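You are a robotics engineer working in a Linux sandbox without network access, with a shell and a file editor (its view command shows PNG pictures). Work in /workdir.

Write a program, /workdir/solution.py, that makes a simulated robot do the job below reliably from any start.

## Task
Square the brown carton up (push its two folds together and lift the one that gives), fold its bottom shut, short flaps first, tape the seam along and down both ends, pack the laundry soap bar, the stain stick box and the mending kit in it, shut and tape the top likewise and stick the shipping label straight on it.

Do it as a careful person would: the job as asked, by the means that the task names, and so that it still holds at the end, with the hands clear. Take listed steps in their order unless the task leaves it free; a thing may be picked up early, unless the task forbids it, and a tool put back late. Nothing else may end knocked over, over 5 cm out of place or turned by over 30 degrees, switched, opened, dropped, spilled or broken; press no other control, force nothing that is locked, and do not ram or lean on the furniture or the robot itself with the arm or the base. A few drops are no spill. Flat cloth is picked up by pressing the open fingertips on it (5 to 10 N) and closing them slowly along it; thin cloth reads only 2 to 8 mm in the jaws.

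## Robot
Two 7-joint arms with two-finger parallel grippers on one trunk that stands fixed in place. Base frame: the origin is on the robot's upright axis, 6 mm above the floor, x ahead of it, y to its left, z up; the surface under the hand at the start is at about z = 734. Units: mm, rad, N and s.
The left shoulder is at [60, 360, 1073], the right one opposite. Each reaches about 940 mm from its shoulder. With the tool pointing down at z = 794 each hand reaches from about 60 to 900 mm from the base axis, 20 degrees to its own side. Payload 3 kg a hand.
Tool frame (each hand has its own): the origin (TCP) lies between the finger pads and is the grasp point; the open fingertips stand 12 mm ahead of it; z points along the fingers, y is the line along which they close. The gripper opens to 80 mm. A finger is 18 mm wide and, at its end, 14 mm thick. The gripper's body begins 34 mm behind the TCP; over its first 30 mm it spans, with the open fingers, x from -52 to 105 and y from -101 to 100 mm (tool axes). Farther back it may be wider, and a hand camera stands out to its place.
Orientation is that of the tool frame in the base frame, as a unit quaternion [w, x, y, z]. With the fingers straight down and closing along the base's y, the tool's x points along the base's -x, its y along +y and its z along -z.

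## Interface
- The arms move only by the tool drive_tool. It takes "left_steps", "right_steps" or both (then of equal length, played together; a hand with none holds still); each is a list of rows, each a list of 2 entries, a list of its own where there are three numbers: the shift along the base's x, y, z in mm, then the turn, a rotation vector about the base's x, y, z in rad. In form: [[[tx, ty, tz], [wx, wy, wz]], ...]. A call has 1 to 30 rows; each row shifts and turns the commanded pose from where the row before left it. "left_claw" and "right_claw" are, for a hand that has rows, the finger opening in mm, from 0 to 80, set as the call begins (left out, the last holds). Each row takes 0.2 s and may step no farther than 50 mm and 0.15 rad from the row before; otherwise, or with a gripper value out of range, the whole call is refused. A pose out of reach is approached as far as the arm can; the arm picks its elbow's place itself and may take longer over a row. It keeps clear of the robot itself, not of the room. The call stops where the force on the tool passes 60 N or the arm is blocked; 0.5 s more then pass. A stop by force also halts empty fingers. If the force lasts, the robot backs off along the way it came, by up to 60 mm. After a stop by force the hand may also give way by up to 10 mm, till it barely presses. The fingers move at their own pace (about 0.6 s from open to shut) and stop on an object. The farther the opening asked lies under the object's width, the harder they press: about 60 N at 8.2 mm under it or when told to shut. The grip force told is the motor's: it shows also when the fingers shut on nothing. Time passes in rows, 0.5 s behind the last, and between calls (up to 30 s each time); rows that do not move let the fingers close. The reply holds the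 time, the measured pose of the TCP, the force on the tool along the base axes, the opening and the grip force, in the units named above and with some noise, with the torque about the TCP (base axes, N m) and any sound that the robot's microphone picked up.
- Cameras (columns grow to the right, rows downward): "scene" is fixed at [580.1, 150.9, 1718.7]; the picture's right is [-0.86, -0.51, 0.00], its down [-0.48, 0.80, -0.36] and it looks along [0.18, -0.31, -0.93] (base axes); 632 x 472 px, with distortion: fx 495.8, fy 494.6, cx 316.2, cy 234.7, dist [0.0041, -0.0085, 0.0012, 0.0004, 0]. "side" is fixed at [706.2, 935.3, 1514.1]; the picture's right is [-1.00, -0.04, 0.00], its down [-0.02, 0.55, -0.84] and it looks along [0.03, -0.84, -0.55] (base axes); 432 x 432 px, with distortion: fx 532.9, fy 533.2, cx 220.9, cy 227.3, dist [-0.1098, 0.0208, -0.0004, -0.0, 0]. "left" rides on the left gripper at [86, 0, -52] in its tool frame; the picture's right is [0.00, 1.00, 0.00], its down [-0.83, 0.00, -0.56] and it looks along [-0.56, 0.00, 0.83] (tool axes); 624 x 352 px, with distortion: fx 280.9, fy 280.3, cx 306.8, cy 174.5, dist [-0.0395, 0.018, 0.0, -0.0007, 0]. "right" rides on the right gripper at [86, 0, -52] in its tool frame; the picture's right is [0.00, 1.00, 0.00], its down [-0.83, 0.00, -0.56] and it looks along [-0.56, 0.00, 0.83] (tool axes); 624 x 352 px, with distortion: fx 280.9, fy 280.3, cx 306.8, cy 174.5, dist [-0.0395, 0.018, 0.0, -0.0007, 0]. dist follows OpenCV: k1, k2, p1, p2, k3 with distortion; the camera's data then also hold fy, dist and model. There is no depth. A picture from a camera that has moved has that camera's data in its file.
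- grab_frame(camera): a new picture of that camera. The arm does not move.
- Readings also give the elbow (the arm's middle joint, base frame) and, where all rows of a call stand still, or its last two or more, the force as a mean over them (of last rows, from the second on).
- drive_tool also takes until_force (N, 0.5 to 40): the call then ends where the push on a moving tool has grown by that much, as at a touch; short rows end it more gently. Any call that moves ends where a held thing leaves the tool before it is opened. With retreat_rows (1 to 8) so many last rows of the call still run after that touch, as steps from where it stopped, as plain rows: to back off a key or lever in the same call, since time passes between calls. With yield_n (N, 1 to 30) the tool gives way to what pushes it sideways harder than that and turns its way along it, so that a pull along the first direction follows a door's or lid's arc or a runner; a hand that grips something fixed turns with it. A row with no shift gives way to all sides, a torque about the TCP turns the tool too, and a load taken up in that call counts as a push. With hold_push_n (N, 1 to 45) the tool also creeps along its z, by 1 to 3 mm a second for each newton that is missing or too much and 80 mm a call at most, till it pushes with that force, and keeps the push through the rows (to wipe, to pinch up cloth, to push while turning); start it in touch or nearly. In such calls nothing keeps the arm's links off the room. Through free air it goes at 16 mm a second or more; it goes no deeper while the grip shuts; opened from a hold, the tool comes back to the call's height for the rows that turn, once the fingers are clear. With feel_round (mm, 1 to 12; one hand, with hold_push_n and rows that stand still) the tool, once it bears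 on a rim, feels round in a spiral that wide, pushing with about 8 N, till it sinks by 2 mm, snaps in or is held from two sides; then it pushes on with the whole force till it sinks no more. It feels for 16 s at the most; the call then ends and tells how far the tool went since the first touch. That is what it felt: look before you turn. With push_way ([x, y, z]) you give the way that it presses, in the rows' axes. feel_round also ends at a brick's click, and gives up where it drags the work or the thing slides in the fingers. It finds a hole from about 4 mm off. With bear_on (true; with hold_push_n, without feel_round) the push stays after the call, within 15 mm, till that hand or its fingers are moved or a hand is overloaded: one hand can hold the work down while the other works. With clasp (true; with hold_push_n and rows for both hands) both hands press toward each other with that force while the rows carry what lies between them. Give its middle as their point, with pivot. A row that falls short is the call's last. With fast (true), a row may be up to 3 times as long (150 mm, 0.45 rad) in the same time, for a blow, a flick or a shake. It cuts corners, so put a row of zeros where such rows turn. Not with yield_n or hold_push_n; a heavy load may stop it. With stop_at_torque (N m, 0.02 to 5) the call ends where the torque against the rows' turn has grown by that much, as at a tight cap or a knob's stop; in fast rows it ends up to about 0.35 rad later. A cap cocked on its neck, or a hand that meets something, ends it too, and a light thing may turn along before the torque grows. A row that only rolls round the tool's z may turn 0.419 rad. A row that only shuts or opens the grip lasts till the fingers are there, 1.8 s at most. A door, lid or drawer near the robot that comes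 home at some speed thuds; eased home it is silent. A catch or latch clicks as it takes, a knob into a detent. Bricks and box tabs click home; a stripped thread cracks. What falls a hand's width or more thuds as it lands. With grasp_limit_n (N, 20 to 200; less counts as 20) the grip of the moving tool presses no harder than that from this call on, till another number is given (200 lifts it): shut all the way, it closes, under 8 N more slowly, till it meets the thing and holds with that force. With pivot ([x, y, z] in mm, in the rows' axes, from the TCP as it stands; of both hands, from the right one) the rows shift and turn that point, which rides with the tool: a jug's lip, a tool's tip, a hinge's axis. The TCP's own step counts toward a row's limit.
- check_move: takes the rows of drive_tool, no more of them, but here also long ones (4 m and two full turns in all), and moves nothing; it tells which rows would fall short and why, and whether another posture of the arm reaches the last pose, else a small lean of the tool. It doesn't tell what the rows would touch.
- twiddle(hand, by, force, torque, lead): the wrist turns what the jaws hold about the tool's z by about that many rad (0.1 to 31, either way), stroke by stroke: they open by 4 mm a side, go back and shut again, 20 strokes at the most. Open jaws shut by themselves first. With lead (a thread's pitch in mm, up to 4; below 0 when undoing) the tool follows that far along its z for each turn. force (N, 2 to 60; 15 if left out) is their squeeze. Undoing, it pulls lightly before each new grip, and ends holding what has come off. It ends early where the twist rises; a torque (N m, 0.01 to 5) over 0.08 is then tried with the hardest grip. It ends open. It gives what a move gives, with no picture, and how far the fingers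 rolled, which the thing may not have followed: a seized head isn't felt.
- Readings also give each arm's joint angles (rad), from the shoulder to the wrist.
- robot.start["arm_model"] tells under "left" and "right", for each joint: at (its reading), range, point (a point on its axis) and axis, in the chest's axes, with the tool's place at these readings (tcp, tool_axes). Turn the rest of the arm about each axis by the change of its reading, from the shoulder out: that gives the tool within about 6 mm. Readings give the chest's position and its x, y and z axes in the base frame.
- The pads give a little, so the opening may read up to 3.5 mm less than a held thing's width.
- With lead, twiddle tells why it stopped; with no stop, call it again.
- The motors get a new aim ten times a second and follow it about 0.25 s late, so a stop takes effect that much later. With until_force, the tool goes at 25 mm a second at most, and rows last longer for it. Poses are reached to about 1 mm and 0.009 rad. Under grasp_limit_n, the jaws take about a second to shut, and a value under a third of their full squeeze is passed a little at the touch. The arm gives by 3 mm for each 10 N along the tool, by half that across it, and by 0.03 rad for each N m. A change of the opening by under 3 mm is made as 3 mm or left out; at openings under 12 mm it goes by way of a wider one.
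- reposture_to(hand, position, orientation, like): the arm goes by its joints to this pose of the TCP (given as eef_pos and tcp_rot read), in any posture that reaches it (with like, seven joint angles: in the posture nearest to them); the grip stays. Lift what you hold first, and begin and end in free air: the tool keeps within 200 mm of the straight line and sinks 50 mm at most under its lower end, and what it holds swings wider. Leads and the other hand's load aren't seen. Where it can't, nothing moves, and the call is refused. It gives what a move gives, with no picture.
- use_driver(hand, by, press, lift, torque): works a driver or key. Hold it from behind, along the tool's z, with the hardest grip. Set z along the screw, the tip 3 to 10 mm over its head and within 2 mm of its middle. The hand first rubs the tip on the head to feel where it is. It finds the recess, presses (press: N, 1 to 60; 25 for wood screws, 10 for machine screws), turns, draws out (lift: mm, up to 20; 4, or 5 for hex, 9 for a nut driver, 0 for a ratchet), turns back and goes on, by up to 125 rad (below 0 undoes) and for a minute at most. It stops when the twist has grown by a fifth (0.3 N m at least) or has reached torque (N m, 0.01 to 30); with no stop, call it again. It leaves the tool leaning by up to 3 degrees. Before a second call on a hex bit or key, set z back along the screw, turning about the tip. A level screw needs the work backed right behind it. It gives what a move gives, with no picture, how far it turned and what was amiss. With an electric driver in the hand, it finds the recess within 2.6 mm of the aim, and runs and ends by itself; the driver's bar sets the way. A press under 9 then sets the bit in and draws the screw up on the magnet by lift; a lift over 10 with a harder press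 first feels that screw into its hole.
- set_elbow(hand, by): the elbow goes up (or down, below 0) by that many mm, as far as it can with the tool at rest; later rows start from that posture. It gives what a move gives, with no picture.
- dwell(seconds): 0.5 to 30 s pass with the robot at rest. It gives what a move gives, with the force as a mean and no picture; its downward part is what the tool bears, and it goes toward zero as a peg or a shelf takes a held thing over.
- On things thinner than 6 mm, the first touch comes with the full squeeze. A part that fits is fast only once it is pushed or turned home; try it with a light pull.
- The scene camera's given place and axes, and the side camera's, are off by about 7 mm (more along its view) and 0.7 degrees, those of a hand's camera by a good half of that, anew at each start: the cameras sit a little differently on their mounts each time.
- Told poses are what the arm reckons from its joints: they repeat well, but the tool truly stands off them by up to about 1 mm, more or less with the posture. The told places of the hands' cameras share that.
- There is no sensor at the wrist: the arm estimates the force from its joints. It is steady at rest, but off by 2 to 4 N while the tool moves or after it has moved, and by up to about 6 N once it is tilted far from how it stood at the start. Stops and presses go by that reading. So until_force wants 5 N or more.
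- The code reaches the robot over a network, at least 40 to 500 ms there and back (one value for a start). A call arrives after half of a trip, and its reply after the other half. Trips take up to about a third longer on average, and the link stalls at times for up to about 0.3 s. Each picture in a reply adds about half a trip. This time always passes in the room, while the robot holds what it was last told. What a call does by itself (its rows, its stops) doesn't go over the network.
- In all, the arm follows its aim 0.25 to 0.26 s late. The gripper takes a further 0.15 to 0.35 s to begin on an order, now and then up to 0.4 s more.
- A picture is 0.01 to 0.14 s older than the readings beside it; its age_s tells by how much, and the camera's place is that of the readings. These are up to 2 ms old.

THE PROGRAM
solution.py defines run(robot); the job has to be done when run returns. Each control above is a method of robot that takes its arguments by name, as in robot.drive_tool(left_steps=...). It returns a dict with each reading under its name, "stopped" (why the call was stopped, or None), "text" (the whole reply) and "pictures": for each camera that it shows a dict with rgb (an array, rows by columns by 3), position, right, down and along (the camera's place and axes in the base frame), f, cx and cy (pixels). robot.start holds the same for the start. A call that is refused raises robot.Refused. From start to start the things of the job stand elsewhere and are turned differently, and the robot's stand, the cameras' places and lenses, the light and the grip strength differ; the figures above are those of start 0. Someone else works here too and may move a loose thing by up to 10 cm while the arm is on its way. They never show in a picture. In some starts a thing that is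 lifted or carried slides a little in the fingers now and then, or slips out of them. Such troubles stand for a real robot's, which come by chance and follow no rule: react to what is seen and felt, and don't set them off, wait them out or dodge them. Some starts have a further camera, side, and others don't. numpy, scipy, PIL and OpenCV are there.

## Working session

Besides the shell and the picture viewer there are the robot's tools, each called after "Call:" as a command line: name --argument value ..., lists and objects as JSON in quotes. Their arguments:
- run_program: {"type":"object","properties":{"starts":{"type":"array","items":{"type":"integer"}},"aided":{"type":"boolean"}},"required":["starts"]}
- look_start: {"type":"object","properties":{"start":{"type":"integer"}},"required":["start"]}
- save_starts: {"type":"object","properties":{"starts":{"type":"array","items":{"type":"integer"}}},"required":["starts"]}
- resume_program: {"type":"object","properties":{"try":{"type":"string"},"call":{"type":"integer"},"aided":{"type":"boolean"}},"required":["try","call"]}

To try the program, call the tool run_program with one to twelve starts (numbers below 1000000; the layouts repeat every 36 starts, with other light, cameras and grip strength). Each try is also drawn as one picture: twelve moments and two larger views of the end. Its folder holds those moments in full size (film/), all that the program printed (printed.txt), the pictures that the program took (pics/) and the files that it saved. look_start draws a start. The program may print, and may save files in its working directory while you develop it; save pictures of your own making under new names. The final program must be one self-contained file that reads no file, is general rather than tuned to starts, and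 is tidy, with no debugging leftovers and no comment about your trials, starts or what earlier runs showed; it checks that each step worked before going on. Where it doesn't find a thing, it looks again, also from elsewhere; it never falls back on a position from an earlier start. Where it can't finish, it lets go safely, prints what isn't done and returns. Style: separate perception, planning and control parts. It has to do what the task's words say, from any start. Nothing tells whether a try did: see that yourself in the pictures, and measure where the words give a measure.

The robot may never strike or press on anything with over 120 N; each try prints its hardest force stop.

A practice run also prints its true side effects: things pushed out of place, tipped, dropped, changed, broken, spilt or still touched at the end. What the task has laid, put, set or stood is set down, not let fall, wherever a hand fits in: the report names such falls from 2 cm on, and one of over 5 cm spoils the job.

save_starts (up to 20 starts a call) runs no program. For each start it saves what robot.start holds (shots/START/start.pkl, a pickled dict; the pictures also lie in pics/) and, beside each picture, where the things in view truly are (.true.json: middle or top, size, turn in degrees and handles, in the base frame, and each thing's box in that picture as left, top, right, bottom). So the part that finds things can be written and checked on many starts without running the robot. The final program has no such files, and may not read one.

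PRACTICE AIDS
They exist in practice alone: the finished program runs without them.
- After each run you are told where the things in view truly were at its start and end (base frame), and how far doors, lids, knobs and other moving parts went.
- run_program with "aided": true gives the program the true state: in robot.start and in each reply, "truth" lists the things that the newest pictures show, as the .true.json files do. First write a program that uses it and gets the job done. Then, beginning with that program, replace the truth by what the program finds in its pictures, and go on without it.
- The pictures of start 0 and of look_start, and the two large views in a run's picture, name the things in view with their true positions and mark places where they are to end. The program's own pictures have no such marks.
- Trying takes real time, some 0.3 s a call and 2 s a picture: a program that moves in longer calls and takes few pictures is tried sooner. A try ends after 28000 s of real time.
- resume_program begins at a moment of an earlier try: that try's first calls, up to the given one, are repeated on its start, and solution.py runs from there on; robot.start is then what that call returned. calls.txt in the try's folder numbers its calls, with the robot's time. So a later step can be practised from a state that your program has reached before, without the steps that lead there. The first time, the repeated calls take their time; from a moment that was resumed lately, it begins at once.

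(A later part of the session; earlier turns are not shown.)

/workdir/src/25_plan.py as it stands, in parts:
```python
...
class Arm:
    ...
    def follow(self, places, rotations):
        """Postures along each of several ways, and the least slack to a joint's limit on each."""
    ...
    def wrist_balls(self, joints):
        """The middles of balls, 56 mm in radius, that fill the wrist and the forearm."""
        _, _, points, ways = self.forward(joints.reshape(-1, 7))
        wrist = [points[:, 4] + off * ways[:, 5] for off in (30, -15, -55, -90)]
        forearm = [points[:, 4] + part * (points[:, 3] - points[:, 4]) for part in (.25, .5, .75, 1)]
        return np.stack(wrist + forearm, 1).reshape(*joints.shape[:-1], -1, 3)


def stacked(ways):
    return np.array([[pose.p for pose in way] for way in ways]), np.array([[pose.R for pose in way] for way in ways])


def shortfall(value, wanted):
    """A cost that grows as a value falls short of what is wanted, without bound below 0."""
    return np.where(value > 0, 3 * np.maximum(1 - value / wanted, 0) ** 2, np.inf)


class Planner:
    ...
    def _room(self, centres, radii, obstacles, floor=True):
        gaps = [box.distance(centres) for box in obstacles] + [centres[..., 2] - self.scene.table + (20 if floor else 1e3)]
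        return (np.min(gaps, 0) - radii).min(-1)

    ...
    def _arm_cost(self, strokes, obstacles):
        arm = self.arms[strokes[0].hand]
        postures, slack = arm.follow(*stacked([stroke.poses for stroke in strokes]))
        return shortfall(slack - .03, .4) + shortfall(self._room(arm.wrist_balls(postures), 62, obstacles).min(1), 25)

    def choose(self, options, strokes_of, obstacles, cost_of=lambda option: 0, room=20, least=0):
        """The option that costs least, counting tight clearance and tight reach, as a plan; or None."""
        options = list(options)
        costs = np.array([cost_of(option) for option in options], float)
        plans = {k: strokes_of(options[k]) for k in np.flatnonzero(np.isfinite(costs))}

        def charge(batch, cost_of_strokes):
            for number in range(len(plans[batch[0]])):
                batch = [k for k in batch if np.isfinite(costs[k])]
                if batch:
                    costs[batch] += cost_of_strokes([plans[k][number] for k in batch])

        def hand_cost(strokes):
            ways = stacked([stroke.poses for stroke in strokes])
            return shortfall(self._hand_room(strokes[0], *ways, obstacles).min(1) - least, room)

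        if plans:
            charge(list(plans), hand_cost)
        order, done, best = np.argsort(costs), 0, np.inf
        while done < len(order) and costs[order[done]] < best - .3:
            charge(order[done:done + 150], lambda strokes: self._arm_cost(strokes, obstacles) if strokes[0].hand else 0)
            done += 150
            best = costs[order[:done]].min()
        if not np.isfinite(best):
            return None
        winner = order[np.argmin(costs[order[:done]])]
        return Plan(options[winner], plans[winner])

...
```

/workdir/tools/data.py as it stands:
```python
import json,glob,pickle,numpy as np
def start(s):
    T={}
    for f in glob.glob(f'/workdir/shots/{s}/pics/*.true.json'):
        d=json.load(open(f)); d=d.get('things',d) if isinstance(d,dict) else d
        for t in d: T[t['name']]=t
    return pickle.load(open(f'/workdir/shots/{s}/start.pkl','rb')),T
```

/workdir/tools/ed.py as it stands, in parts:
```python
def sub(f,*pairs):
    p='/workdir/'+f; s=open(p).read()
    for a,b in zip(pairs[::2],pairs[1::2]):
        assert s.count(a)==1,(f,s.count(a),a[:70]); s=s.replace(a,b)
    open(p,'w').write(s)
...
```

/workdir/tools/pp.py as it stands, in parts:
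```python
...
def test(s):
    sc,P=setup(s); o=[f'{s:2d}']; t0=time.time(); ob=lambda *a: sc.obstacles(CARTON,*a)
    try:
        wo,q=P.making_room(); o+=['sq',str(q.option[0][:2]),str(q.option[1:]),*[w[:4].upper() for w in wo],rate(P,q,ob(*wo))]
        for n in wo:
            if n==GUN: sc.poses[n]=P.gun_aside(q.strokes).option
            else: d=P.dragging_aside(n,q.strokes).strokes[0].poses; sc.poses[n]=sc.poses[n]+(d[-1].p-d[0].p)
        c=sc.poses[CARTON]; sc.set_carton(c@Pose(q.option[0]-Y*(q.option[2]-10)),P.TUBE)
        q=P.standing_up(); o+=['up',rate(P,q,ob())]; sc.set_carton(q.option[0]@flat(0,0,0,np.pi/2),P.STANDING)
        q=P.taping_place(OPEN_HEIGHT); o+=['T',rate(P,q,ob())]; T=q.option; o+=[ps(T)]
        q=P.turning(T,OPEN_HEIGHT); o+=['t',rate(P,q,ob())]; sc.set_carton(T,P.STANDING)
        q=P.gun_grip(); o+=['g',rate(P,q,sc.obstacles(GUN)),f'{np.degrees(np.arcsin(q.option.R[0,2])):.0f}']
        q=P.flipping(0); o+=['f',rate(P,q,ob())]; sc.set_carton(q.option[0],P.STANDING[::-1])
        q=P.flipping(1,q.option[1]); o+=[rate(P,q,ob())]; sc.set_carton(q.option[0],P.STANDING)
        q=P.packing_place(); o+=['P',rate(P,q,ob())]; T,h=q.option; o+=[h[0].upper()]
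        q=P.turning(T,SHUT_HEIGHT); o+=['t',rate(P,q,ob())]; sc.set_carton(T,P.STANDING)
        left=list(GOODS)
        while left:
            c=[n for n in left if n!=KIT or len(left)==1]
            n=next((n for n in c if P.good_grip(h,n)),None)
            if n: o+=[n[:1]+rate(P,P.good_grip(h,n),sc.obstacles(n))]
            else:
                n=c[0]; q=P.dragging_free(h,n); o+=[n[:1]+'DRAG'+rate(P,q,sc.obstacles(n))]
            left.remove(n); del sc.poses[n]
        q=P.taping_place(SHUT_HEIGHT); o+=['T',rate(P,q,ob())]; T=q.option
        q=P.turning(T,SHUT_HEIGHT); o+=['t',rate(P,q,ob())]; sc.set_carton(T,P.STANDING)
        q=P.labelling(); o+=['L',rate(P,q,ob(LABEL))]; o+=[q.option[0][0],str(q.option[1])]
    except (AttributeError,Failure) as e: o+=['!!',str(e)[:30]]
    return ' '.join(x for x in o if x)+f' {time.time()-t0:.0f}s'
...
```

```bash
cd /workdir && ./py - <<'E'
from ed import *
sub('25_plan','''        arm = self.arms[strokes[0].hand]
        postures, slack = arm.follow(*stacked([stroke.poses for stroke in strokes]))
        return shortfall(slack - .03, .4) + shortfall(self._room(arm.wrist_balls(postures), 62, obstacles).min(1), 25)
''','''        costs = np.zeros(len(strokes))
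        for hand, arm in self.arms.items():
            own = [k for k, stroke in enumerate(strokes) if stroke.hand == hand]
            if own:
                postures, slack = arm.follow(*stacked([strokes[k].poses for k in own]))
                room = self._room(arm.wrist_balls(postures), 62, obstacles).min(1)
                costs[own] = shortfall(slack - .03, .4) + shortfall(room, 25)
        return costs
''','''lambda strokes: self._arm_cost(strokes, obstacles) if strokes[0].hand else 0)''','''lambda strokes: self._arm_cost(strokes, obstacles))''')
E
cat tools/ed.py | head -20; sed -i "s/o+=\[q.option\[0\]\[0\],str(q.option\[1\])\]/o+=[str(q.option)]; q=P.smoothing(P.label_spot()); o+=['s',q.option[0][0],rate(P,q,ob())]/; s/^        c=sc.poses\[CARTON\]; sc.set_carton(c@/        if q.option[0].any(): d=P.flat_carton_press(q.option[0]); o+=['d'+d.option[0][0],rate(P,d,ob())]\n&/" tools/pp.py; (./py tools/pp.py > /tmp/pp.out 2>&1 &); Q=1 W=260 N=400 ./lg 052_start1 "STEP 5" | tail -22
```

```text
def sub(f,*pairs):
    p='/workdir/'+f; s=open(p).read()
    for a,b in zip(pairs[::2],pairs[1::2]):
        assert s.count(a)==1,(f,s.count(a),a[:70]); s=s.replace(a,b)
    open(p,'w').write(s)
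def cut(f,a,b,new):
    p='/workdir/'+f; s=open(p).read(); assert s.count(a)==1,(f,s.count(a),a)
    i=s.index(a); j=len(s) if b is None else s.index(b,i+len(a)); open(p,'w').write(s[:i]+new+s[j:])
[179] snap<look PIC right carto:681,-178,886/-10/t90 bb=90 fb=90 lb=96 rb=95 bw=92 lw=88 rw=88
[180] 453s travel |r 829,-118,1040 F2,0,-1 q0.1,0.9,0.4,0.9,-0.5,1.2,-2.5
[181] 454s travel |r 829,-118,1040 F1,0,-0 q0.1,0.9,0.4,0.9,-0.5,1.2,-2.5
[182] snap<look PIC right carto:681,-178,886/-10/t90 leafl:977,-23,882/-94 bb=90 fb=90 lb=96 rb=95 bw=92 rw=88
     tape_cover -> (1.00 1.00 1.00) 
=== STEP 6 turn the carton over call 182 real 449s cpu 26s
     flipping -> (701.2,-93.6,-11.2 -1 [35.  0. 55.] 25) 
[183] 459s travel |l 477,347,1033 F-3,1,2 g29.7 q-0.2,-0.3,0.1,2.5,0.4,1.1,0.1 |r 800,-143,1007 F2,1,2 g30.6 q0.1,1.2,0.4,0.4,-0.1,1.7,-1.6 right hand out of reach, approached as far as the arm can: row 11 (row 11: the arm is stretched; short by 4.0 mm and 0.1
[184] 462s _reposture<travel repost |l 760,18,900 F-0,-1,2 g29.7 q0.1,1.2,0.2,1.0,1.4,1.5,1.4
[185] 467s _reposture<travel repost |r 712,-220,974 F2,1,0 g30.6 q-0.1,0.6,0.0,1.8,1.6,1.5,1.1
[186] 468s travel |l 759,18,899 F-1,-1,2 g29.7 q0.1,1.2,0.2,1.0,1.4,1.5,1.4 |r 712,-219,898 F1,2,1 g30.6 q-0.1,0.8,0.0,1.8,1.6,1.5,1.0
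[187] 470s tumble |l 755,5,898 F0,-0,3 g29.7 |r 714,-205,899 F1,-1,0 g30.6
[188] 472s tumble |l 754,-7,898 F0,-1,1 g29.7 |r 717,-194,899 F1,-0,1 g30.6
[189] 473s tumble |l 753,-8,898 F0,-1,1 g29.7 |r 717,-192,898 F1,-1,1 g30.6
[190] 474s tumble |l 753,-11,898 F0,-1,1 g29.7 |r 717,-190,898 F1,-0,0 g30.6
[191] 475s tumble |l 752,-12,899 F1,-1,1 g29.7 |r 718,-188,898 F1,-1,0 g30.6
[192] 476s tumble |l 752,-14,898 F0,0,0 g29.7 |r 718,-186,899 F1,-1,0 g30.6
[193] 478s tumble |l 751,-16,898 F1,1,1 g29.7 |r 719,-184,899 F0,-1,1 g30.6
[194] 479s tumble |l 751,-18,898 F1,-0,1 g29.7 |r 718,-182,899 F1,-2,-0 g30.6
FAILED step 6 call 194: Failure the hands do not get hold of the carton
<run_path>.Failure: the hands do not get hold of the carton
Traceback (most recent call last):
  File "<stdin>", line 2, in <module>
  File "/workdir/tools/ed.py", line 2, in sub
    p='/workdir/'+f; s=open(p).read()
                       ~~~~^^^
FileNotFoundError: [Errno 2] No such file or directory: '/workdir/25_plan'
```

```bash
cd /workdir && pkill -f pp.py; cat > tools/ed.py <<'E'
import glob
def _p(f):
    g=glob.glob(f'/workdir/src/{f}*'); return g[0] if g and '/' not in f else '/workdir/'+f
def sub(f,*pairs):
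    p=_p(f); s=open(p).read()
    for a,b in zip(pairs[::2],pairs[1::2]):
        assert s.count(a)==1,(f,s.count(a),a[:70]); s=s.replace(a,b)
    open(p,'w').write(s)
def cut(f,a,b,new):
    p=_p(f); s=open(p).read(); assert s.count(a)==1,(f,s.count(a),a)
    i=s.index(a); j=len(s) if b is None else s.index(b,i+len(a)); open(p,'w').write(s[:i]+new+s[j:])
E
./py - <<'E'
from ed import *
sub('25_plan','''        arm = self.arms[strokes[0].hand]
        postures, slack = arm.follow(*stacked([stroke.poses for stroke in strokes]))
        return shortfall(slack - .03, .4) + shortfall(self._room(arm.wrist_balls(postures), 62, obstacles).min(1), 25)
''','''        costs = np.zeros(len(strokes))
        for hand, arm in self.arms.items():
            own = [k for k, stroke in enumerate(strokes) if stroke.hand == hand]
            if own:
                postures, slack = arm.follow(*stacked([strokes[k].poses for k in own]))
                room = self._room(arm.wrist_balls(postures), 62, obstacles).min(1)
                costs[own] = shortfall(slack - .03, .4) + shortfall(room, 25)
        return costs
''','''lambda strokes: self._arm_cost(strokes, obstacles) if strokes[0].hand else 0)''','''lambda strokes: self._arm_cost(strokes, obstacles))''')
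E
(./py tools/pp.py > /tmp/pp.out 2>&1 &); grep -H "_reposture\|out of reach\|fell short" runs/0{3[6-9],4,5}*/log.txt | sed -E 's/ F[-0-9,]+ g[0-9.]+//g' | cut -c6-230
```

```text
036_start4/log.txt:[57] 180s _reposture<travel repost |l 617,-257,986 q0.4,1.0,0.3,1.2,1.6,1.1,0.1
036_start5/log.txt:[57] 167s _reposture<travel repost |l 662,-150,959 q0.3,0.8,0.3,1.6,1.9,1.0,-0.1
037_start5/log.txt:FAILED step 5 call 124: Stopped a hand fell short of its goal
037_start5/log.txt:    raise Stopped(reason or "a hand fell short of its goal")
037_start5/log.txt:<run_path>.Stopped: a hand fell short of its goal
038_start5/log.txt:[266] 606s _reposture<travel repost |r 509,175,873 q0.6,0.8,0.3,1.4,-0.0,1.1,-2.2
038_start5/log.txt:[267] 607s _reposture<travel repost |l 380,460,1075 q-0.1,-0.7,-0.2,2.7,-0.1,1.1,-0.2
039_start5/log.txt:FAILED step 7 call 181: Stopped a hand fell short of its goal
039_start5/log.txt:    raise Stopped(reason or "a hand fell short of its goal")
039_start5/log.txt:<run_path>.Stopped: a hand fell short of its goal
041_start5/log.txt:[254] 617s _reposture<travel repost |r 587,-210,1032/4.0 q0.2,0.4,0.1,1.6,0.1,1.7,-2.9
044_start110/log.txt:    raise Stopped(reason or "a hand fell short of its goal")
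044_start2/log.txt:    raise Stopped(reason or "a hand fell short of its goal")
045_start146/log.txt:    raise Stopped(reason or "a hand fell short of its goal")
045_start218/log.txt:    raise Stopped(reason or "a hand fell short of its goal")
045_start74/log.txt:    raise Stopped(reason or "a hand fell short of its goal")
048_start5/log.txt:[277] 647s _reposture<travel repost |r 606,-209,1012/4.3 q0.2,0.3,0.1,1.8,0.1,1.4,-2.9
048_start5/log.txt:[386] 928s travel<stick_label  |l 723,-145,905 q0.7,1.3,0.1,0.4,-0.3,1.3,0.2 left hand out of reach, approached as far as the arm can: row 11 (row 11: the arm is stretched; short by 9.0 mm and 0.122 rad)
048_start5/log.txt:[387] _reposture<travel reposture_to REFUSED it found no way there; nothing moved
048_start5/log.txt:FAILED step 11 call 387: Stopped a hand fell short of its goal
048_start5/log.txt:    raise Stopped(reason or "a hand fell short of its goal")
048_start5/log.txt:<run_path>.Stopped: a hand fell short of its goal
049_start5/log.txt:[374] 896s _reposture<travel repost |r 847,-261,979 q0.1,1.0,0.0,0.7,-0.0,1.4,-1.8
049_start5/log.txt:[406] 947s travel<stick_label  |l 722,-147,907 q0.7,1.3,0.1,0.4,-0.2,1.3,0.2 left hand out of reach, approached as far as the arm can: row 11 (row 11: the arm is stretched; short by 8.0 mm and 0.105 rad)
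049_start5/log.txt:[408] _reposture<travel reposture_to REFUSED it found no way there; nothing moved
049_start5/log.txt:FAILED step 11 call 408: Stopped a hand fell short of its goal
049_start5/log.txt:    raise Stopped(reason or "a hand fell short of its goal")
049_start5/log.txt:<run_path>.Stopped: a hand fell short of its goal
050_start5/log.txt:[372] 861s roll<_x  |r 897,-220,1056/53.3 q-0.1,1.3,0.1,0.4,1.5,1.4,1.4 right hand out of reach, approached as far as the arm can: row 9 (row 9: the arm is stretched; short by 7.0 mm and 0.0 rad)
050_start5/log.txt:FAILED step 10 call 372: Stopped a hand fell short of its goal
050_start5/log.txt:    raise Stopped(reason or "a hand fell short of its goal")
050_start5/log.txt:<run_path>.Stopped: a hand fell short of its goal
052_start1/log.txt:[57] 168s _reposture<travel repost |l 450,-2,1110 q0.4,-0.2,0.3,2.2,0.1,1.0,-0.2
052_start1/log.txt:[183] 459s travel<tumble  |l 477,347,1033 q-0.2,-0.3,0.1,2.5,0.4,1.1,0.1 |r 800,-143,1007 q0.1,1.2,0.4,0.4,-0.1,1.7,-1.6 right hand out of reach, approached as far as the arm can: row 11 (row 11: the arm is
052_start1/log.txt:[184] 462s _reposture<travel repost |l 760,18,900 q0.1,1.2,0.2,1.0,1.4,1.5,1.4
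052_start1/log.txt:[185] 467s _reposture<travel repost |r 712,-220,974 q-0.1,0.6,0.0,1.8,1.6,1.5,1.1
052_start2/log.txt:    raise Stopped(reason or "a hand fell short of its goal")
```

```bash
cd /workdir && cat src/10_vision.py
```

```text
# ----------------------------------------------------------------------------
# Perception: pictures, colours, and models fitted to outlines
# ----------------------------------------------------------------------------

TABLE_CHROMA = vec(-.11, -.25)
HUES = {"table": (68, 146, .09), "brown": (8, 42, .30), "amber": (36, 42, .6),
        "yellow": (42, 64, .33), "teal": (152, 197, .25), "blue": (198, 245, .28), "purple": (255, 330, .15)}
EVIDENCE = {
    "anything": (1, {}),
    "card": (-.6, {"table": -1, "yellow": .3, "brown": 1}),
    "blue": (-1, {"blue": 1}),
    "roll": (-.3, {"table": -1, "brown": 1, "blue": .3}),
    "label": (-1, {"white": 1}),
    "feeder": (.3, {"table": -1, "brown": -1, "yellow": -1, "dark": 1}),
    SOAP: (-.4, {"table": -1, "pale": .5, "brown": -.05, "amber": .7, "purple": -1, "teal": -1, "yellow": 1}),
    STICK: (-.2, {"table": -1, "pale": .5, "brown": -1, "yellow": -1, "purple": -1, "teal": 1}),
    KIT: (-.2, {"table": -1, "pale": .5, "brown": -1, "yellow": -1, "teal": -1, "purple": 1}),
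}

Part = namedtuple("Part", "stuff corners")
Fit = namedtuple("Fit", "values support count")


def table_chroma(rgb):
    """The logarithms of the table's red and blue over its green, which tell the colour cast; or None."""
    small = cv2.resize(rgb, None, fx=.25, fy=.25, interpolation=cv2.INTER_AREA).reshape(-1, 3) / 255 + .02
    chroma = np.log(small[:, [0, 2]] / small[:, 1:2])
    green = (chroma.sum(1) < -.15) & (chroma[:, 0] < .03) & (small[:, 1] > .2) & (small[:, 1] < .98)
    return np.median(chroma[green], 0) if green.mean() > .08 else None


class View:
    """A picture of a hand camera; mount is that camera's shared error estimate."""

    def __init__(self, picture, mount, gap, chroma):
        self.raw = picture["rgb"].astype(np.float32) / 255
        self.told = Pose(picture["position"], np.c_[picture["right"], picture["down"], picture["along"]])
        self.focal = vec(picture["f"], picture.get("fy", picture["f"]))
        self.centre = vec(picture["cx"], picture["cy"])
        self.dist = vec(*picture.get("dist", [0] * 5))
        self.mount = mount
        red, blue = np.exp(TABLE_CHROMA - chroma)
        self.rgb = cv2.GaussianBlur(self.raw * np.float32([red, 1, blue]), (0, 0), .8)
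        self.seen = self._beside_fingers(gap)
        self.colours = self._classify()
        self._evidence = {}

    def _beside_fingers(self, gap):
        seen = np.ones(self.raw.shape[:2], np.uint8)
        for side in (1, -1):
            finger = np.r_[block((-15, 15), (-7, 21), [18]), block((-16, 16), (-6, 36), [-40])] + Y * gap / 2
            outline = self._to_pixels(CAMERA.local(finger * (1, side, 1)))
            cv2.fillConvexPoly(seen, cv2.convexHull(outline.astype(np.int32)), 0)
        return seen > 0

    def _classify(self):
        hue, saturation, value = cv2.split(cv2.cvtColor(self.rgb, cv2.COLOR_RGB2HSV))
        found = {name: (hue >= low) & (hue < high) & (saturation > least) & (value > .07)
                 for name, (low, high, least) in HUES.items()}
        level = np.median(value[found["table"]]) if found["table"].any() else .6
        found["lit table"] = found["table"] & (value > .55 * level)
        found["dark"] = ~found["table"] & (value < .35 * level)
        found["pale"] = (saturation < .33) & (value > np.where(found["table"], 1.35, .9) * level)
        white = (saturation < .22) & (value > np.where(found["table"], 1.3, .95) * level)
        found["white"] = cv2.morphologyEx(white.astype(np.uint8), cv2.MORPH_CLOSE, np.ones((3, 3))) > 0
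        return {name: mask & self.seen for name, mask in found.items()}

    def evidence(self, stuff):
        """For each pixel, from -1 to 1, how much it looks like that stuff."""
        if stuff not in self._evidence:
            other, weights = EVIDENCE[stuff]
            image = np.float32(other) * self.seen
            for colour, weight in weights.items():
                image[self.colours[colour]] = weight
            self._evidence[stuff] = image
        return self._evidence[stuff]

    @property
    def camera(self):
        return self.told @ Pose(self.mount[:3], turn(self.mount[3:]))

    def _to_pixels(self, points):
        x, y = np.clip(points[:, :2] / np.maximum(points[:, 2:], 1), -3, 3).T
        k1, k2, p1, p2, k3 = self.dist
        r = np.minimum(x * x + y * y, 2.2)
        gain = 1 + r * (k1 + r * (k2 + r * k3))
        bent = np.c_[x * gain + 2 * p1 * x * y + p2 * (r + 2 * x * x), y * gain + 2 * p2 * x * y + p1 * (r + 2 * y * y)]
        return bent * self.focal + self.centre

    def project(self, points):
        points = np.asarray(points, float)
        return self._to_pixels(self.camera.local(points.reshape(-1, 3))).reshape(*points.shape[:-1], 2)

    def on_level(self, pixel, z):
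        """The point at height z that shows at that pixel."""
        matrix = np.r_[np.c_[np.diag(self.focal), self.centre], [Z]]
        x, y = cv2.undistortPoints(np.float64([[pixel]]), matrix, self.dist).ravel()
        origin, ray = self.camera.p, self.camera.R @ (x, y, 1)
        return origin + ray * (z - origin[2]) / min(ray[2], -1e-3)

    def at(self, image, points):
        return sample(image, self.project(points))

    def blobs(self, colour, z, most=3):
        """Where the largest patches of a colour lie, if they are at height z."""
        mask = cv2.morphologyEx(self.colours[colour].astype(np.uint8), cv2.MORPH_OPEN, np.ones((3, 3)))
        _, _, stats, middles = cv2.connectedComponentsWithStats(cv2.dilate(mask, np.ones((5, 5))))
        order = 1 + np.argsort(-stats[1:, cv2.CC_STAT_AREA])[:most]
        return [self.on_level(middles[k], z) for k in order if stats[k, cv2.CC_STAT_AREA] > 90]


def sample(image, pixels):
    spots = np.float32(pixels).reshape(-1, pixels.shape[-2], 2)
    found = cv2.remap(np.float32(image), spots, None, cv2.INTER_LINEAR)
    return found.reshape(pixels.shape[:-1] + image.shape[2:])


def coverage(parts, views):
    """The evidence inside the parts' silhouettes, summed over the views."""
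    total = 0.
    for view, stuff in itertools.product(views, {part.stuff for part in parts}):
        image = view.evidence(stuff)
        outlines = [view.project(part.corners) for part in parts if part.stuff == stuff]
        low = np.clip(np.vstack(outlines).min(0), 0, image.shape[::-1]).astype(int)
        high = np.clip(np.vstack(outlines).max(0) + 1, 0, image.shape[::-1]).astype(int)
        window = image[low[1]:high[1], low[0]:high[0]]
        if window.size:
            mask = np.zeros(window.shape, np.uint8)
            for outline in outlines:
                cv2.fillConvexPoly(mask, cv2.convexHull(np.int32(8 * (outline - low))), 1, shift=3)
            total += cv2.mean(window, mask)[0] * cv2.countNonZero(mask)
    return total


def search(model, guesses, steps, views):
    """The model's values that cover the most evidence, climbing from the best guesses."""
    def score(values):
        return coverage(model(values), views)

    def climb(values):
        best = score(values)
        for scale in (1, .5, .25):
            moves = [sign * scale * move for move in np.diag(steps) if move.any() for sign in (1, -1)]
            for _ in range(20):
                scores = [score(values + move) for move in moves]
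                if max(scores) <= best:
                    break
                values, best = values + moves[int(np.argmax(scores))], max(scores)
        return values

    return max(map(climb, sorted(np.array(guesses, float), key=score, reverse=True)[:4]), key=score)


def silhouette(parts, view):
    """Points along the outline: their weights on the corners, pixels, outward normals and stuffs."""
    pixels = [view.project(part.corners) for part in parts]
    hulls = [cv2.convexHull(np.float32(p), returnPoints=False).ravel() for p in pixels]
    corners = np.vstack([part.corners for part in parts])
    pick = np.split(np.eye(len(corners)), np.cumsum([len(p) for p in pixels])[:-1])
    weights, ways, stuffs = [], [], []
    covered = {part.stuff: np.zeros(view.seen.shape, np.uint8) for part in parts}
    for part, spots, hull, rows in zip(parts, pixels, hulls, pick):
        first = len(weights)
        for a, b in zip(hull, np.roll(hull, -1)):
            count = int(np.clip(np.linalg.norm(spots[b] - spots[a]) / 5, 1, 60))
            for t in (np.arange(count) + .5) / count:
                weights.append((1 - t) * rows[a] + t * rows[b])
                ways.append(unit(part.corners[b] - part.corners[a]))
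                stuffs.append(part.stuff)
        outline = view.project(np.array(weights[first:]) @ corners)
        cv2.fillPoly(covered[part.stuff], [np.int32(8 * outline)], 1, shift=3)
    weights, stuffs = np.array(weights), np.array(stuffs)
    spots = view.project(weights @ corners)
    normals = (view.project(weights @ corners + ways) - spots) @ [[0, -1], [1, 0]]
    normals /= np.linalg.norm(normals, axis=1, keepdims=True) + 1e-9
    keep = sample(view.seen, spots[:, None] + vec(-4, 4)[:, None] * normals[:, None]).min(1) > .99
    for stuff, mask in covered.items():
        keep &= (stuffs != stuff) | (sample(mask, spots + 2.5 * normals) < .01)
    return weights[keep], spots[keep], normals[keep], stuffs[keep]


def find_edges(view, spots, normals, stuffs, reach):
    """Where the stuff ends along each normal, and whether it does so within reach pixels."""
    offsets = np.arange(-reach - 3.5, reach + 4)
    lines = spots[:, None] + offsets[:, None] * normals[:, None]
    profiles = np.zeros(lines.shape[:2])
    for stuff in set(stuffs):
        profiles[stuffs == stuff] = sample(view.evidence(stuff), lines[stuffs == stuff])
    drops = np.lib.stride_tricks.sliding_window_view(profiles, 8, 1) @ vec(1, 1, 1, 1, -1, -1, -1, -1) / 4
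    places = np.arange(-reach, reach + 1)
    best = np.argmax(drops - .2 * np.abs(places) / reach, 1)
    rough = spots + places[best, None] * normals
    colours = sample(view.raw, rough[:, None] + np.linspace(-2.5, 2.5, 21)[:, None] * normals[:, None])
    change = colours[:, :1] - colours[:, -1:]
    inside = np.sum((colours - colours[:, -1:]) * change, 2) / (np.sum(change ** 2, 2) + 1e-6)
    fine = 5.25 * (np.clip(inside, 0, 1).mean(1) - .5)
    return rough + fine[:, None] * normals, drops[np.arange(len(best)), best] > .7


def fit(model, values, spreads, views, reaches=(9, 5, 3)):
    """Fits the model's outline to the edges seen; spreads say how well the values are known."""
    prior = values = np.array(values, float)
    for reach in reaches:
        sightings, total = [], 0
        for view in views:
            weights, spots, normals, stuffs = silhouette(model(values), view)
            total += len(spots)
            if len(spots):
                edges, found = find_edges(view, spots, normals, stuffs, reach)
                sightings.append((view, weights[found], edges[found], normals[found]))

        def misfit(scaled):
            corners = np.vstack([part.corners for part in model(prior + scaled * spreads)])
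            gaps = [np.sum((view.project(w @ corners) - e) * n, 1) for view, w, e, n in sightings]
            return np.concatenate([scaled] + [np.sign(gap) * np.sqrt(np.log1p(gap ** 2)) for gap in gaps])

        solved = least_squares(misfit, (values - prior) / spreads, max_nfev=25)
        values = prior + solved.x * spreads
    close = int(np.sum(np.abs(solved.fun[len(values):]) < 1.2))
    return Fit(values, close / max(total, 1), close)


def placed(parts, values, table):
    pose = flat(values[0], values[1], table, values[2])
    return [Part(part.stuff, pose(part.corners)) for part in parts]


def good_parts(name):
    length, width, height = GOODS[name]
    return [Part(name, block((-length / 2, length / 2), (-width / 2, width / 2), (0, height)))]


def flat_carton_parts():
    def panel(half, left, right):
        return Part("card", np.array([(x, y, z + dz) for x in (-half, half) for y, z in (left, right) for dz in (-2, 2)]))

    return [panel(HALF_TUBE, (118, 2), (-118, 2)), panel(HALF_TUBE - 4, (-122, 2), (-288, 8)),
            panel(HALF_TUBE - 4, (118, 6), (-48, 12)), panel(HALF_TUBE, (-52, 12), (-288, 12)),
            panel(50.5, (LEFT_FOLD, 6), (-50, 12)), panel(50.5, (-50, 12), (RIGHT_FOLD, 12))]


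def tube_parts(angle):
    """The opened carton lying on a long wall, its end walls raised to that angle."""
    top = vec(0, -170 * np.cos(angle), 8 + 170 * np.sin(angle))
    long_walls = block((-HALF_TUBE, HALF_TUBE), (-120, 120), [0])
    end_walls = block((4 - HALF_TUBE, HALF_TUBE - 4), (-HALF_LONG, HALF_LONG), [2])
    return [Part("card", np.r_[long_walls, long_walls + top, end_walls, end_walls + top - 4 * Z])]


def standing_parts(height, skew, long_flaps=(), short_flaps=()):
    """The standing carton up to the height of its shut top, and its raised flaps (angles inward)."""
    shapes = [block((-HALF_LONG, HALF_LONG), (-HALF_WIDE, HALF_WIDE), (0, height - 4))]
    for side, angle in zip((1, -1), long_flaps):
        shapes.append(Pose((0, side * 87, height - 2), turn(X * side * angle))(block((-119, 119), (-2, 2), (0, FLAP))))
    for side, angle in zip((1, -1), short_flaps):
        shapes.append(Pose((side * 122, 0, height - 6), turn(-Y * side * angle))(block((-2, 2), (-83, 83), (0, FLAP))))
    return [Part("card", corners + skew * corners[:, 1:2] * X) for corners in shapes]


GUN_PARTS = [Part("blue", block((-153, -22), (-28, -8), (13, 45))), Part("blue", drum(*GUN_HUB[:2], 37, [GUN_HUB[2]])),
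             Part("roll", drum(*GUN_HUB[:2], 53.5, (5, 53)))]
LABEL_PART = Part("label", block((-LABEL_LONG / 2, LABEL_LONG / 2), (-LABEL_WIDE / 2, LABEL_WIDE / 2), [0]))
FEEDER_PARTS = [Part("label", LABEL_PART.corners + Z * FEEDER_HEIGHT),
                Part("feeder", block((-33, 85), (-60, 60), (0, FEEDER_HEIGHT)))]


def locate(parts, guesses, views, table, step=8., least=.45):
    """The pose on the table at which the parts match the views, or None."""
    def model(values):
        return placed(parts, values, table)

    if not len(guesses):
        return None
    size = np.ptp(np.vstack([part.corners for part in parts]), axis=0).max()
    rough = search(model, guesses, (step, step, 2 * step / size), views)
    found = fit(model, rough, vec(15, 15, .2), views)
    if found.support < least or found.count < 14 or filled(model(found.values), views) < .25:
        return None
    return flat(found.values[0], found.values[1], table, found.values[2])


def guesses_at(points, anchor, yaws):
    """Poses at which a thing's point anchor lies at one of the points."""
    return [(*(point - turn(Z * yaw) @ anchor)[:2], yaw) for point in points for yaw in rad(yaws)]


def find_flat_carton(views, table):
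    middles = [point for view in views for point in view.blobs("brown", table + 10, 2)]
    guesses = guesses_at(middles, Y * (LEFT_FOLD + RIGHT_FOLD) / 2, np.arange(-45, 46, 15))
    return locate(flat_carton_parts(), guesses, views, table, 20.)


def find_good(name, views, table):
    colour = {SOAP: "yellow", STICK: "teal", KIT: "purple"}[name]
    middles = [point for view in views for point in view.blobs(colour, table + 20)]
    return locate(good_parts(name), guesses_at(middles, 0 * X, np.arange(0, 180, 20)), views, table)


def find_gun(views, table):
    hubs = [point for view in views for point in view.blobs("blue", table + GUN_HUB[2])]
    return locate(GUN_PARTS, guesses_at(hubs, GUN_HUB, np.arange(-90, 91, 6)), views, table, least=.35)


def find_label(views, table):
    middles = [point for view in views for colour, height in (("white", FEEDER_HEIGHT), ("dark", 45))
               for point in view.blobs(colour, table + height, 5)]
    return locate(FEEDER_PARTS, guesses_at(middles, 0 * X, np.arange(-60, 61, 15)), views, table)


def ground_map(views, colour, points):
    """The share of the views seeing each point that show the colour there."""
    seeing = sum(view.at(view.seen, points) for view in views)
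    return sum(view.at(view.colours[colour], points) for view in views) / np.maximum(seeing, 1)


def ground_grid(table):
    return np.stack(np.meshgrid(np.arange(250, 1300, 4.), np.arange(-900, 700, 4.), [table]), -1)[:, :, 0]


def find_table_top(views, table):
    """The convex outline of the table's top as far as it is seen, or None."""
    grid = ground_grid(table)
    top = cv2.morphologyEx(np.uint8(ground_map(views, "lit table", grid) > .3), cv2.MORPH_OPEN, np.ones((9, 9)))
    _, patches, stats, _ = cv2.connectedComponentsWithStats(top)
    large = (stats[:, cv2.CC_STAT_AREA] > 2500)[patches] & (top > 0)
    return cv2.convexHull(np.float32(grid[large][:, :2])) if large.any() else None


def find_board(views, table):
    """The middle of the foot of the instruction board, x toward its back, or None."""
    grid = ground_grid(table)[::2]
    top = ground_map(views, "table", grid)
    white = ground_map(views, "white", grid) + ground_map(views, "pale", grid) > .5

    def run(mask, first, last):
        return np.all([np.roll(mask, -k, 1) for k in range(first, last)], 0)

    def members(angle):
        depth = points[:, :2] @ (np.cos(angle), np.sin(angle))
        near = np.abs(depth[:, None] - depth) < 7
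        return near[np.argmax(near.sum(1))]

    points = grid[run(top > .3, -8, -3) & run(~white, -1, 0) & run(white, 0, 2) & run(top < .2, 2, 30)]
    if len(points) < 15:
        return None
    line = points[max(map(members, rad(np.arange(-40, 41))), key=np.sum)]
    slope = np.polyfit(line[:, 1], line[:, 0], 1)[0]
    return flat(*line.mean(0), -np.arctan(slope))


PARTS = {CARTON: flat_carton_parts(), GUN: GUN_PARTS, LABEL: FEEDER_PARTS, **{name: good_parts(name) for name in GOODS}}


def find(name, views, table):
    if name in GOODS:
        return find_good(name, views, table)
    return {CARTON: find_flat_carton, GUN: find_gun, LABEL: find_label, BOARD: find_board}[name](views, table)


def in_sight(name, pose, views):
    corners = pose(np.vstack([part.corners for part in PARTS[name]]))
    return any(view.at(view.seen, corners).mean() > .6 for view in views)


def track(name, pose, views):
    """The thing's exact pose if it still lies about where it was, else None."""
    found = fit(lambda values: placed(PARTS[name], values, pose.p[2]), (*pose.p[:2], pose.yaw), vec(3, 3, .05), views)
    return flat(*found.values[:2], pose.p[2], found.values[2]) if found.support > .6 and found.count > 20 else None


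def filled(parts, views):
    """The mean evidence inside the parts' silhouettes, from -1 to 1."""
    return coverage(parts, views) / max(coverage([Part("anything", part.corners) for part in parts], views), 1)


def close_up(name, pose, view, lifted):
    """The pose of a good between the fingers, lying or held about as expected; else None."""
    def moved(values):
        return pose @ Pose(values[:3], turn(values[3:]))

    def model(values):
        return [Part(part.stuff, moved(values)(part.corners)) for part in PARTS[name]]

    guesses = [(0, 0, -15 * np.sin(sag), 0, sag, 0) for sag in (0, .25, .5)[:3 if lifted else 1]]
    values = search(model, guesses, (3, 1, 2, 0, .08, 0) if lifted else (2, 2, 1, 0, 0, .04), [view])
    return moved(values) if filled(model(values), [view]) > .5 else None


def calibrate(views, mounts, carton, table, height_doubt):
    """Fits the cameras' mounts, in place, so that all views agree on the flat carton; gives its pose."""
    def model(values):
        for mount, error in zip(mounts, values[4:].reshape(-1, 6)):
            mount[:] = error
        return placed(PARTS[CARTON], values, values[3])

    spreads = np.r_[15, 15, .1, height_doubt, np.tile((3, 3, 4, .006, .006, .006), len(mounts))]
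    values = fit(model, np.r_[carton.p[:2], carton.yaw, table, np.zeros(6 * len(mounts))], spreads, views, (16, 9, 5, 3)).values
    model(values)
    return flat(values[0], values[1], values[3], values[2])


def fit_tube(views, pose):
    """The opened carton's pose and the angle of its end walls in degrees, or None."""
    def model(values):
        return placed(tube_parts(values[3]), values, pose.p[2])

    guesses = [(*pose(0, y, 0)[:2], pose.yaw, angle) for y in (-40, 0, 40) for angle in rad(np.arange(10, 131, 10))]
    found = fit(model, search(model, guesses, (10, 10, .05, .08), views), vec(15, 15, .1, .2), views)
    if found.support < .5:
        return None
    return flat(*found.values[:2], pose.p[2], found.values[2]), np.degrees(found.values[3])


Standing = namedtuple("Standing", "pose skew long_flaps")


def fit_standing(views, pose, height, long_flaps, short_flaps):
    """The standing carton's pose, how far it is out of square and its long flaps' angles; or None."""
    def model(values):
        return placed(standing_parts(height, values[3], values[4:6], values[6:]), values, pose.p[2])

    flaps = rad([*long_flaps, *short_flaps])
    guess = np.r_[pose.p[:2], wrap(pose.yaw - rad(50), np.pi) + rad(50), 0, flaps]
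    rough = search(model, [guess], np.r_[10, 10, .06, 0, .15 * (flaps > 0)], views)
    found = fit(model, rough, np.r_[15, 15, .1, .05, np.full(len(flaps), .1)], views)
    if found.support < .5:
        return None
    return Standing(flat(*found.values[:2], pose.p[2], found.values[2]), np.degrees(found.values[3]), np.degrees(found.values[4:6]))


def short_flap_angle(views, pose, height, side):
    """The angle in degrees at which a folded short flap's free edge stands out against the carton's dark inside."""
    def contrast(angle, view, brightness):
        flap = pose @ Pose((side * 122, 0, height - 6), turn(-Y * side * rad(angle)))
        edge, inner = (view.project(flap(np.linspace((0, -75, radius), (0, 75, radius), 31))) for radius in (FLAP, FLAP - 10))
        normal = unit((edge[-1] - edge[0]) @ [[0, -1], [1, 0]])
        normal *= 2.5 * np.sign(normal @ (inner[15] - edge[15]))
        return np.mean(sample(brightness, edge + normal) - sample(brightness, edge - normal))

    images = [np.log(view.rgb[..., 0] + .05) for view in views]
    return max(range(30, 126), key=lambda angle: sum(contrast(angle, *pair) for pair in zip(views, images)))


def tape_cover(views, carton, height):
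    """The shares of the seam and of the top of each end that are more orange than the card beside them."""
    across = np.r_[-62:-40:3, -12:13:3, 41:63:3]
    lines = [(Z, (-115, 0, height), (115, 0, height))] + [
        (end * X, (end * HALF_LONG, 0, height - 12), (end * HALF_LONG, 0, height - 34)) for end in (-1, 1)]
    shares = []
    for normal, first, last in lines:
        grid = carton(np.linspace(first, last, 24)[:, None] + across[:, None] * Y)
        view = max(views, key=lambda v: v.at(v.seen, grid).min() * (unit(v.camera.p - grid.mean((0, 1))) @ carton.R @ normal))
        colours = np.log(view.at(view.rgb, grid) + .02)
        orange = colours[..., 0] - colours[..., 2]
        gain = np.median(orange[:, abs(across) < 20], 1) - np.median(orange[:, abs(across) > 20], 1)
        shares.append(np.mean(np.abs(gain) > .15))
    return shares


def new_in_carton(before, after, carton, name):
    """Whether the later view into the carton shows a new patch about as large as that good."""
    grid = carton(np.stack(np.meshgrid(np.arange(-114, 115, 2.), np.arange(-80, 81, 2.), [45]), -1)[:, :, 0])
    change = np.log(after.at(after.rgb, grid) + .04) - np.log(before.at(before.rgb, grid) + .04)
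    brighter = cv2.blur(change - np.median(change, (0, 1)), (5, 5)).max(-1) > .25
    areas = cv2.connectedComponentsWithStats(cv2.morphologyEx(np.uint8(brighter), cv2.MORPH_OPEN, np.ones((7, 7))))[2][1:, cv2.CC_STAT_AREA]
    return 4 * areas.max(initial=0) / np.prod(GOODS[name][:2])
```

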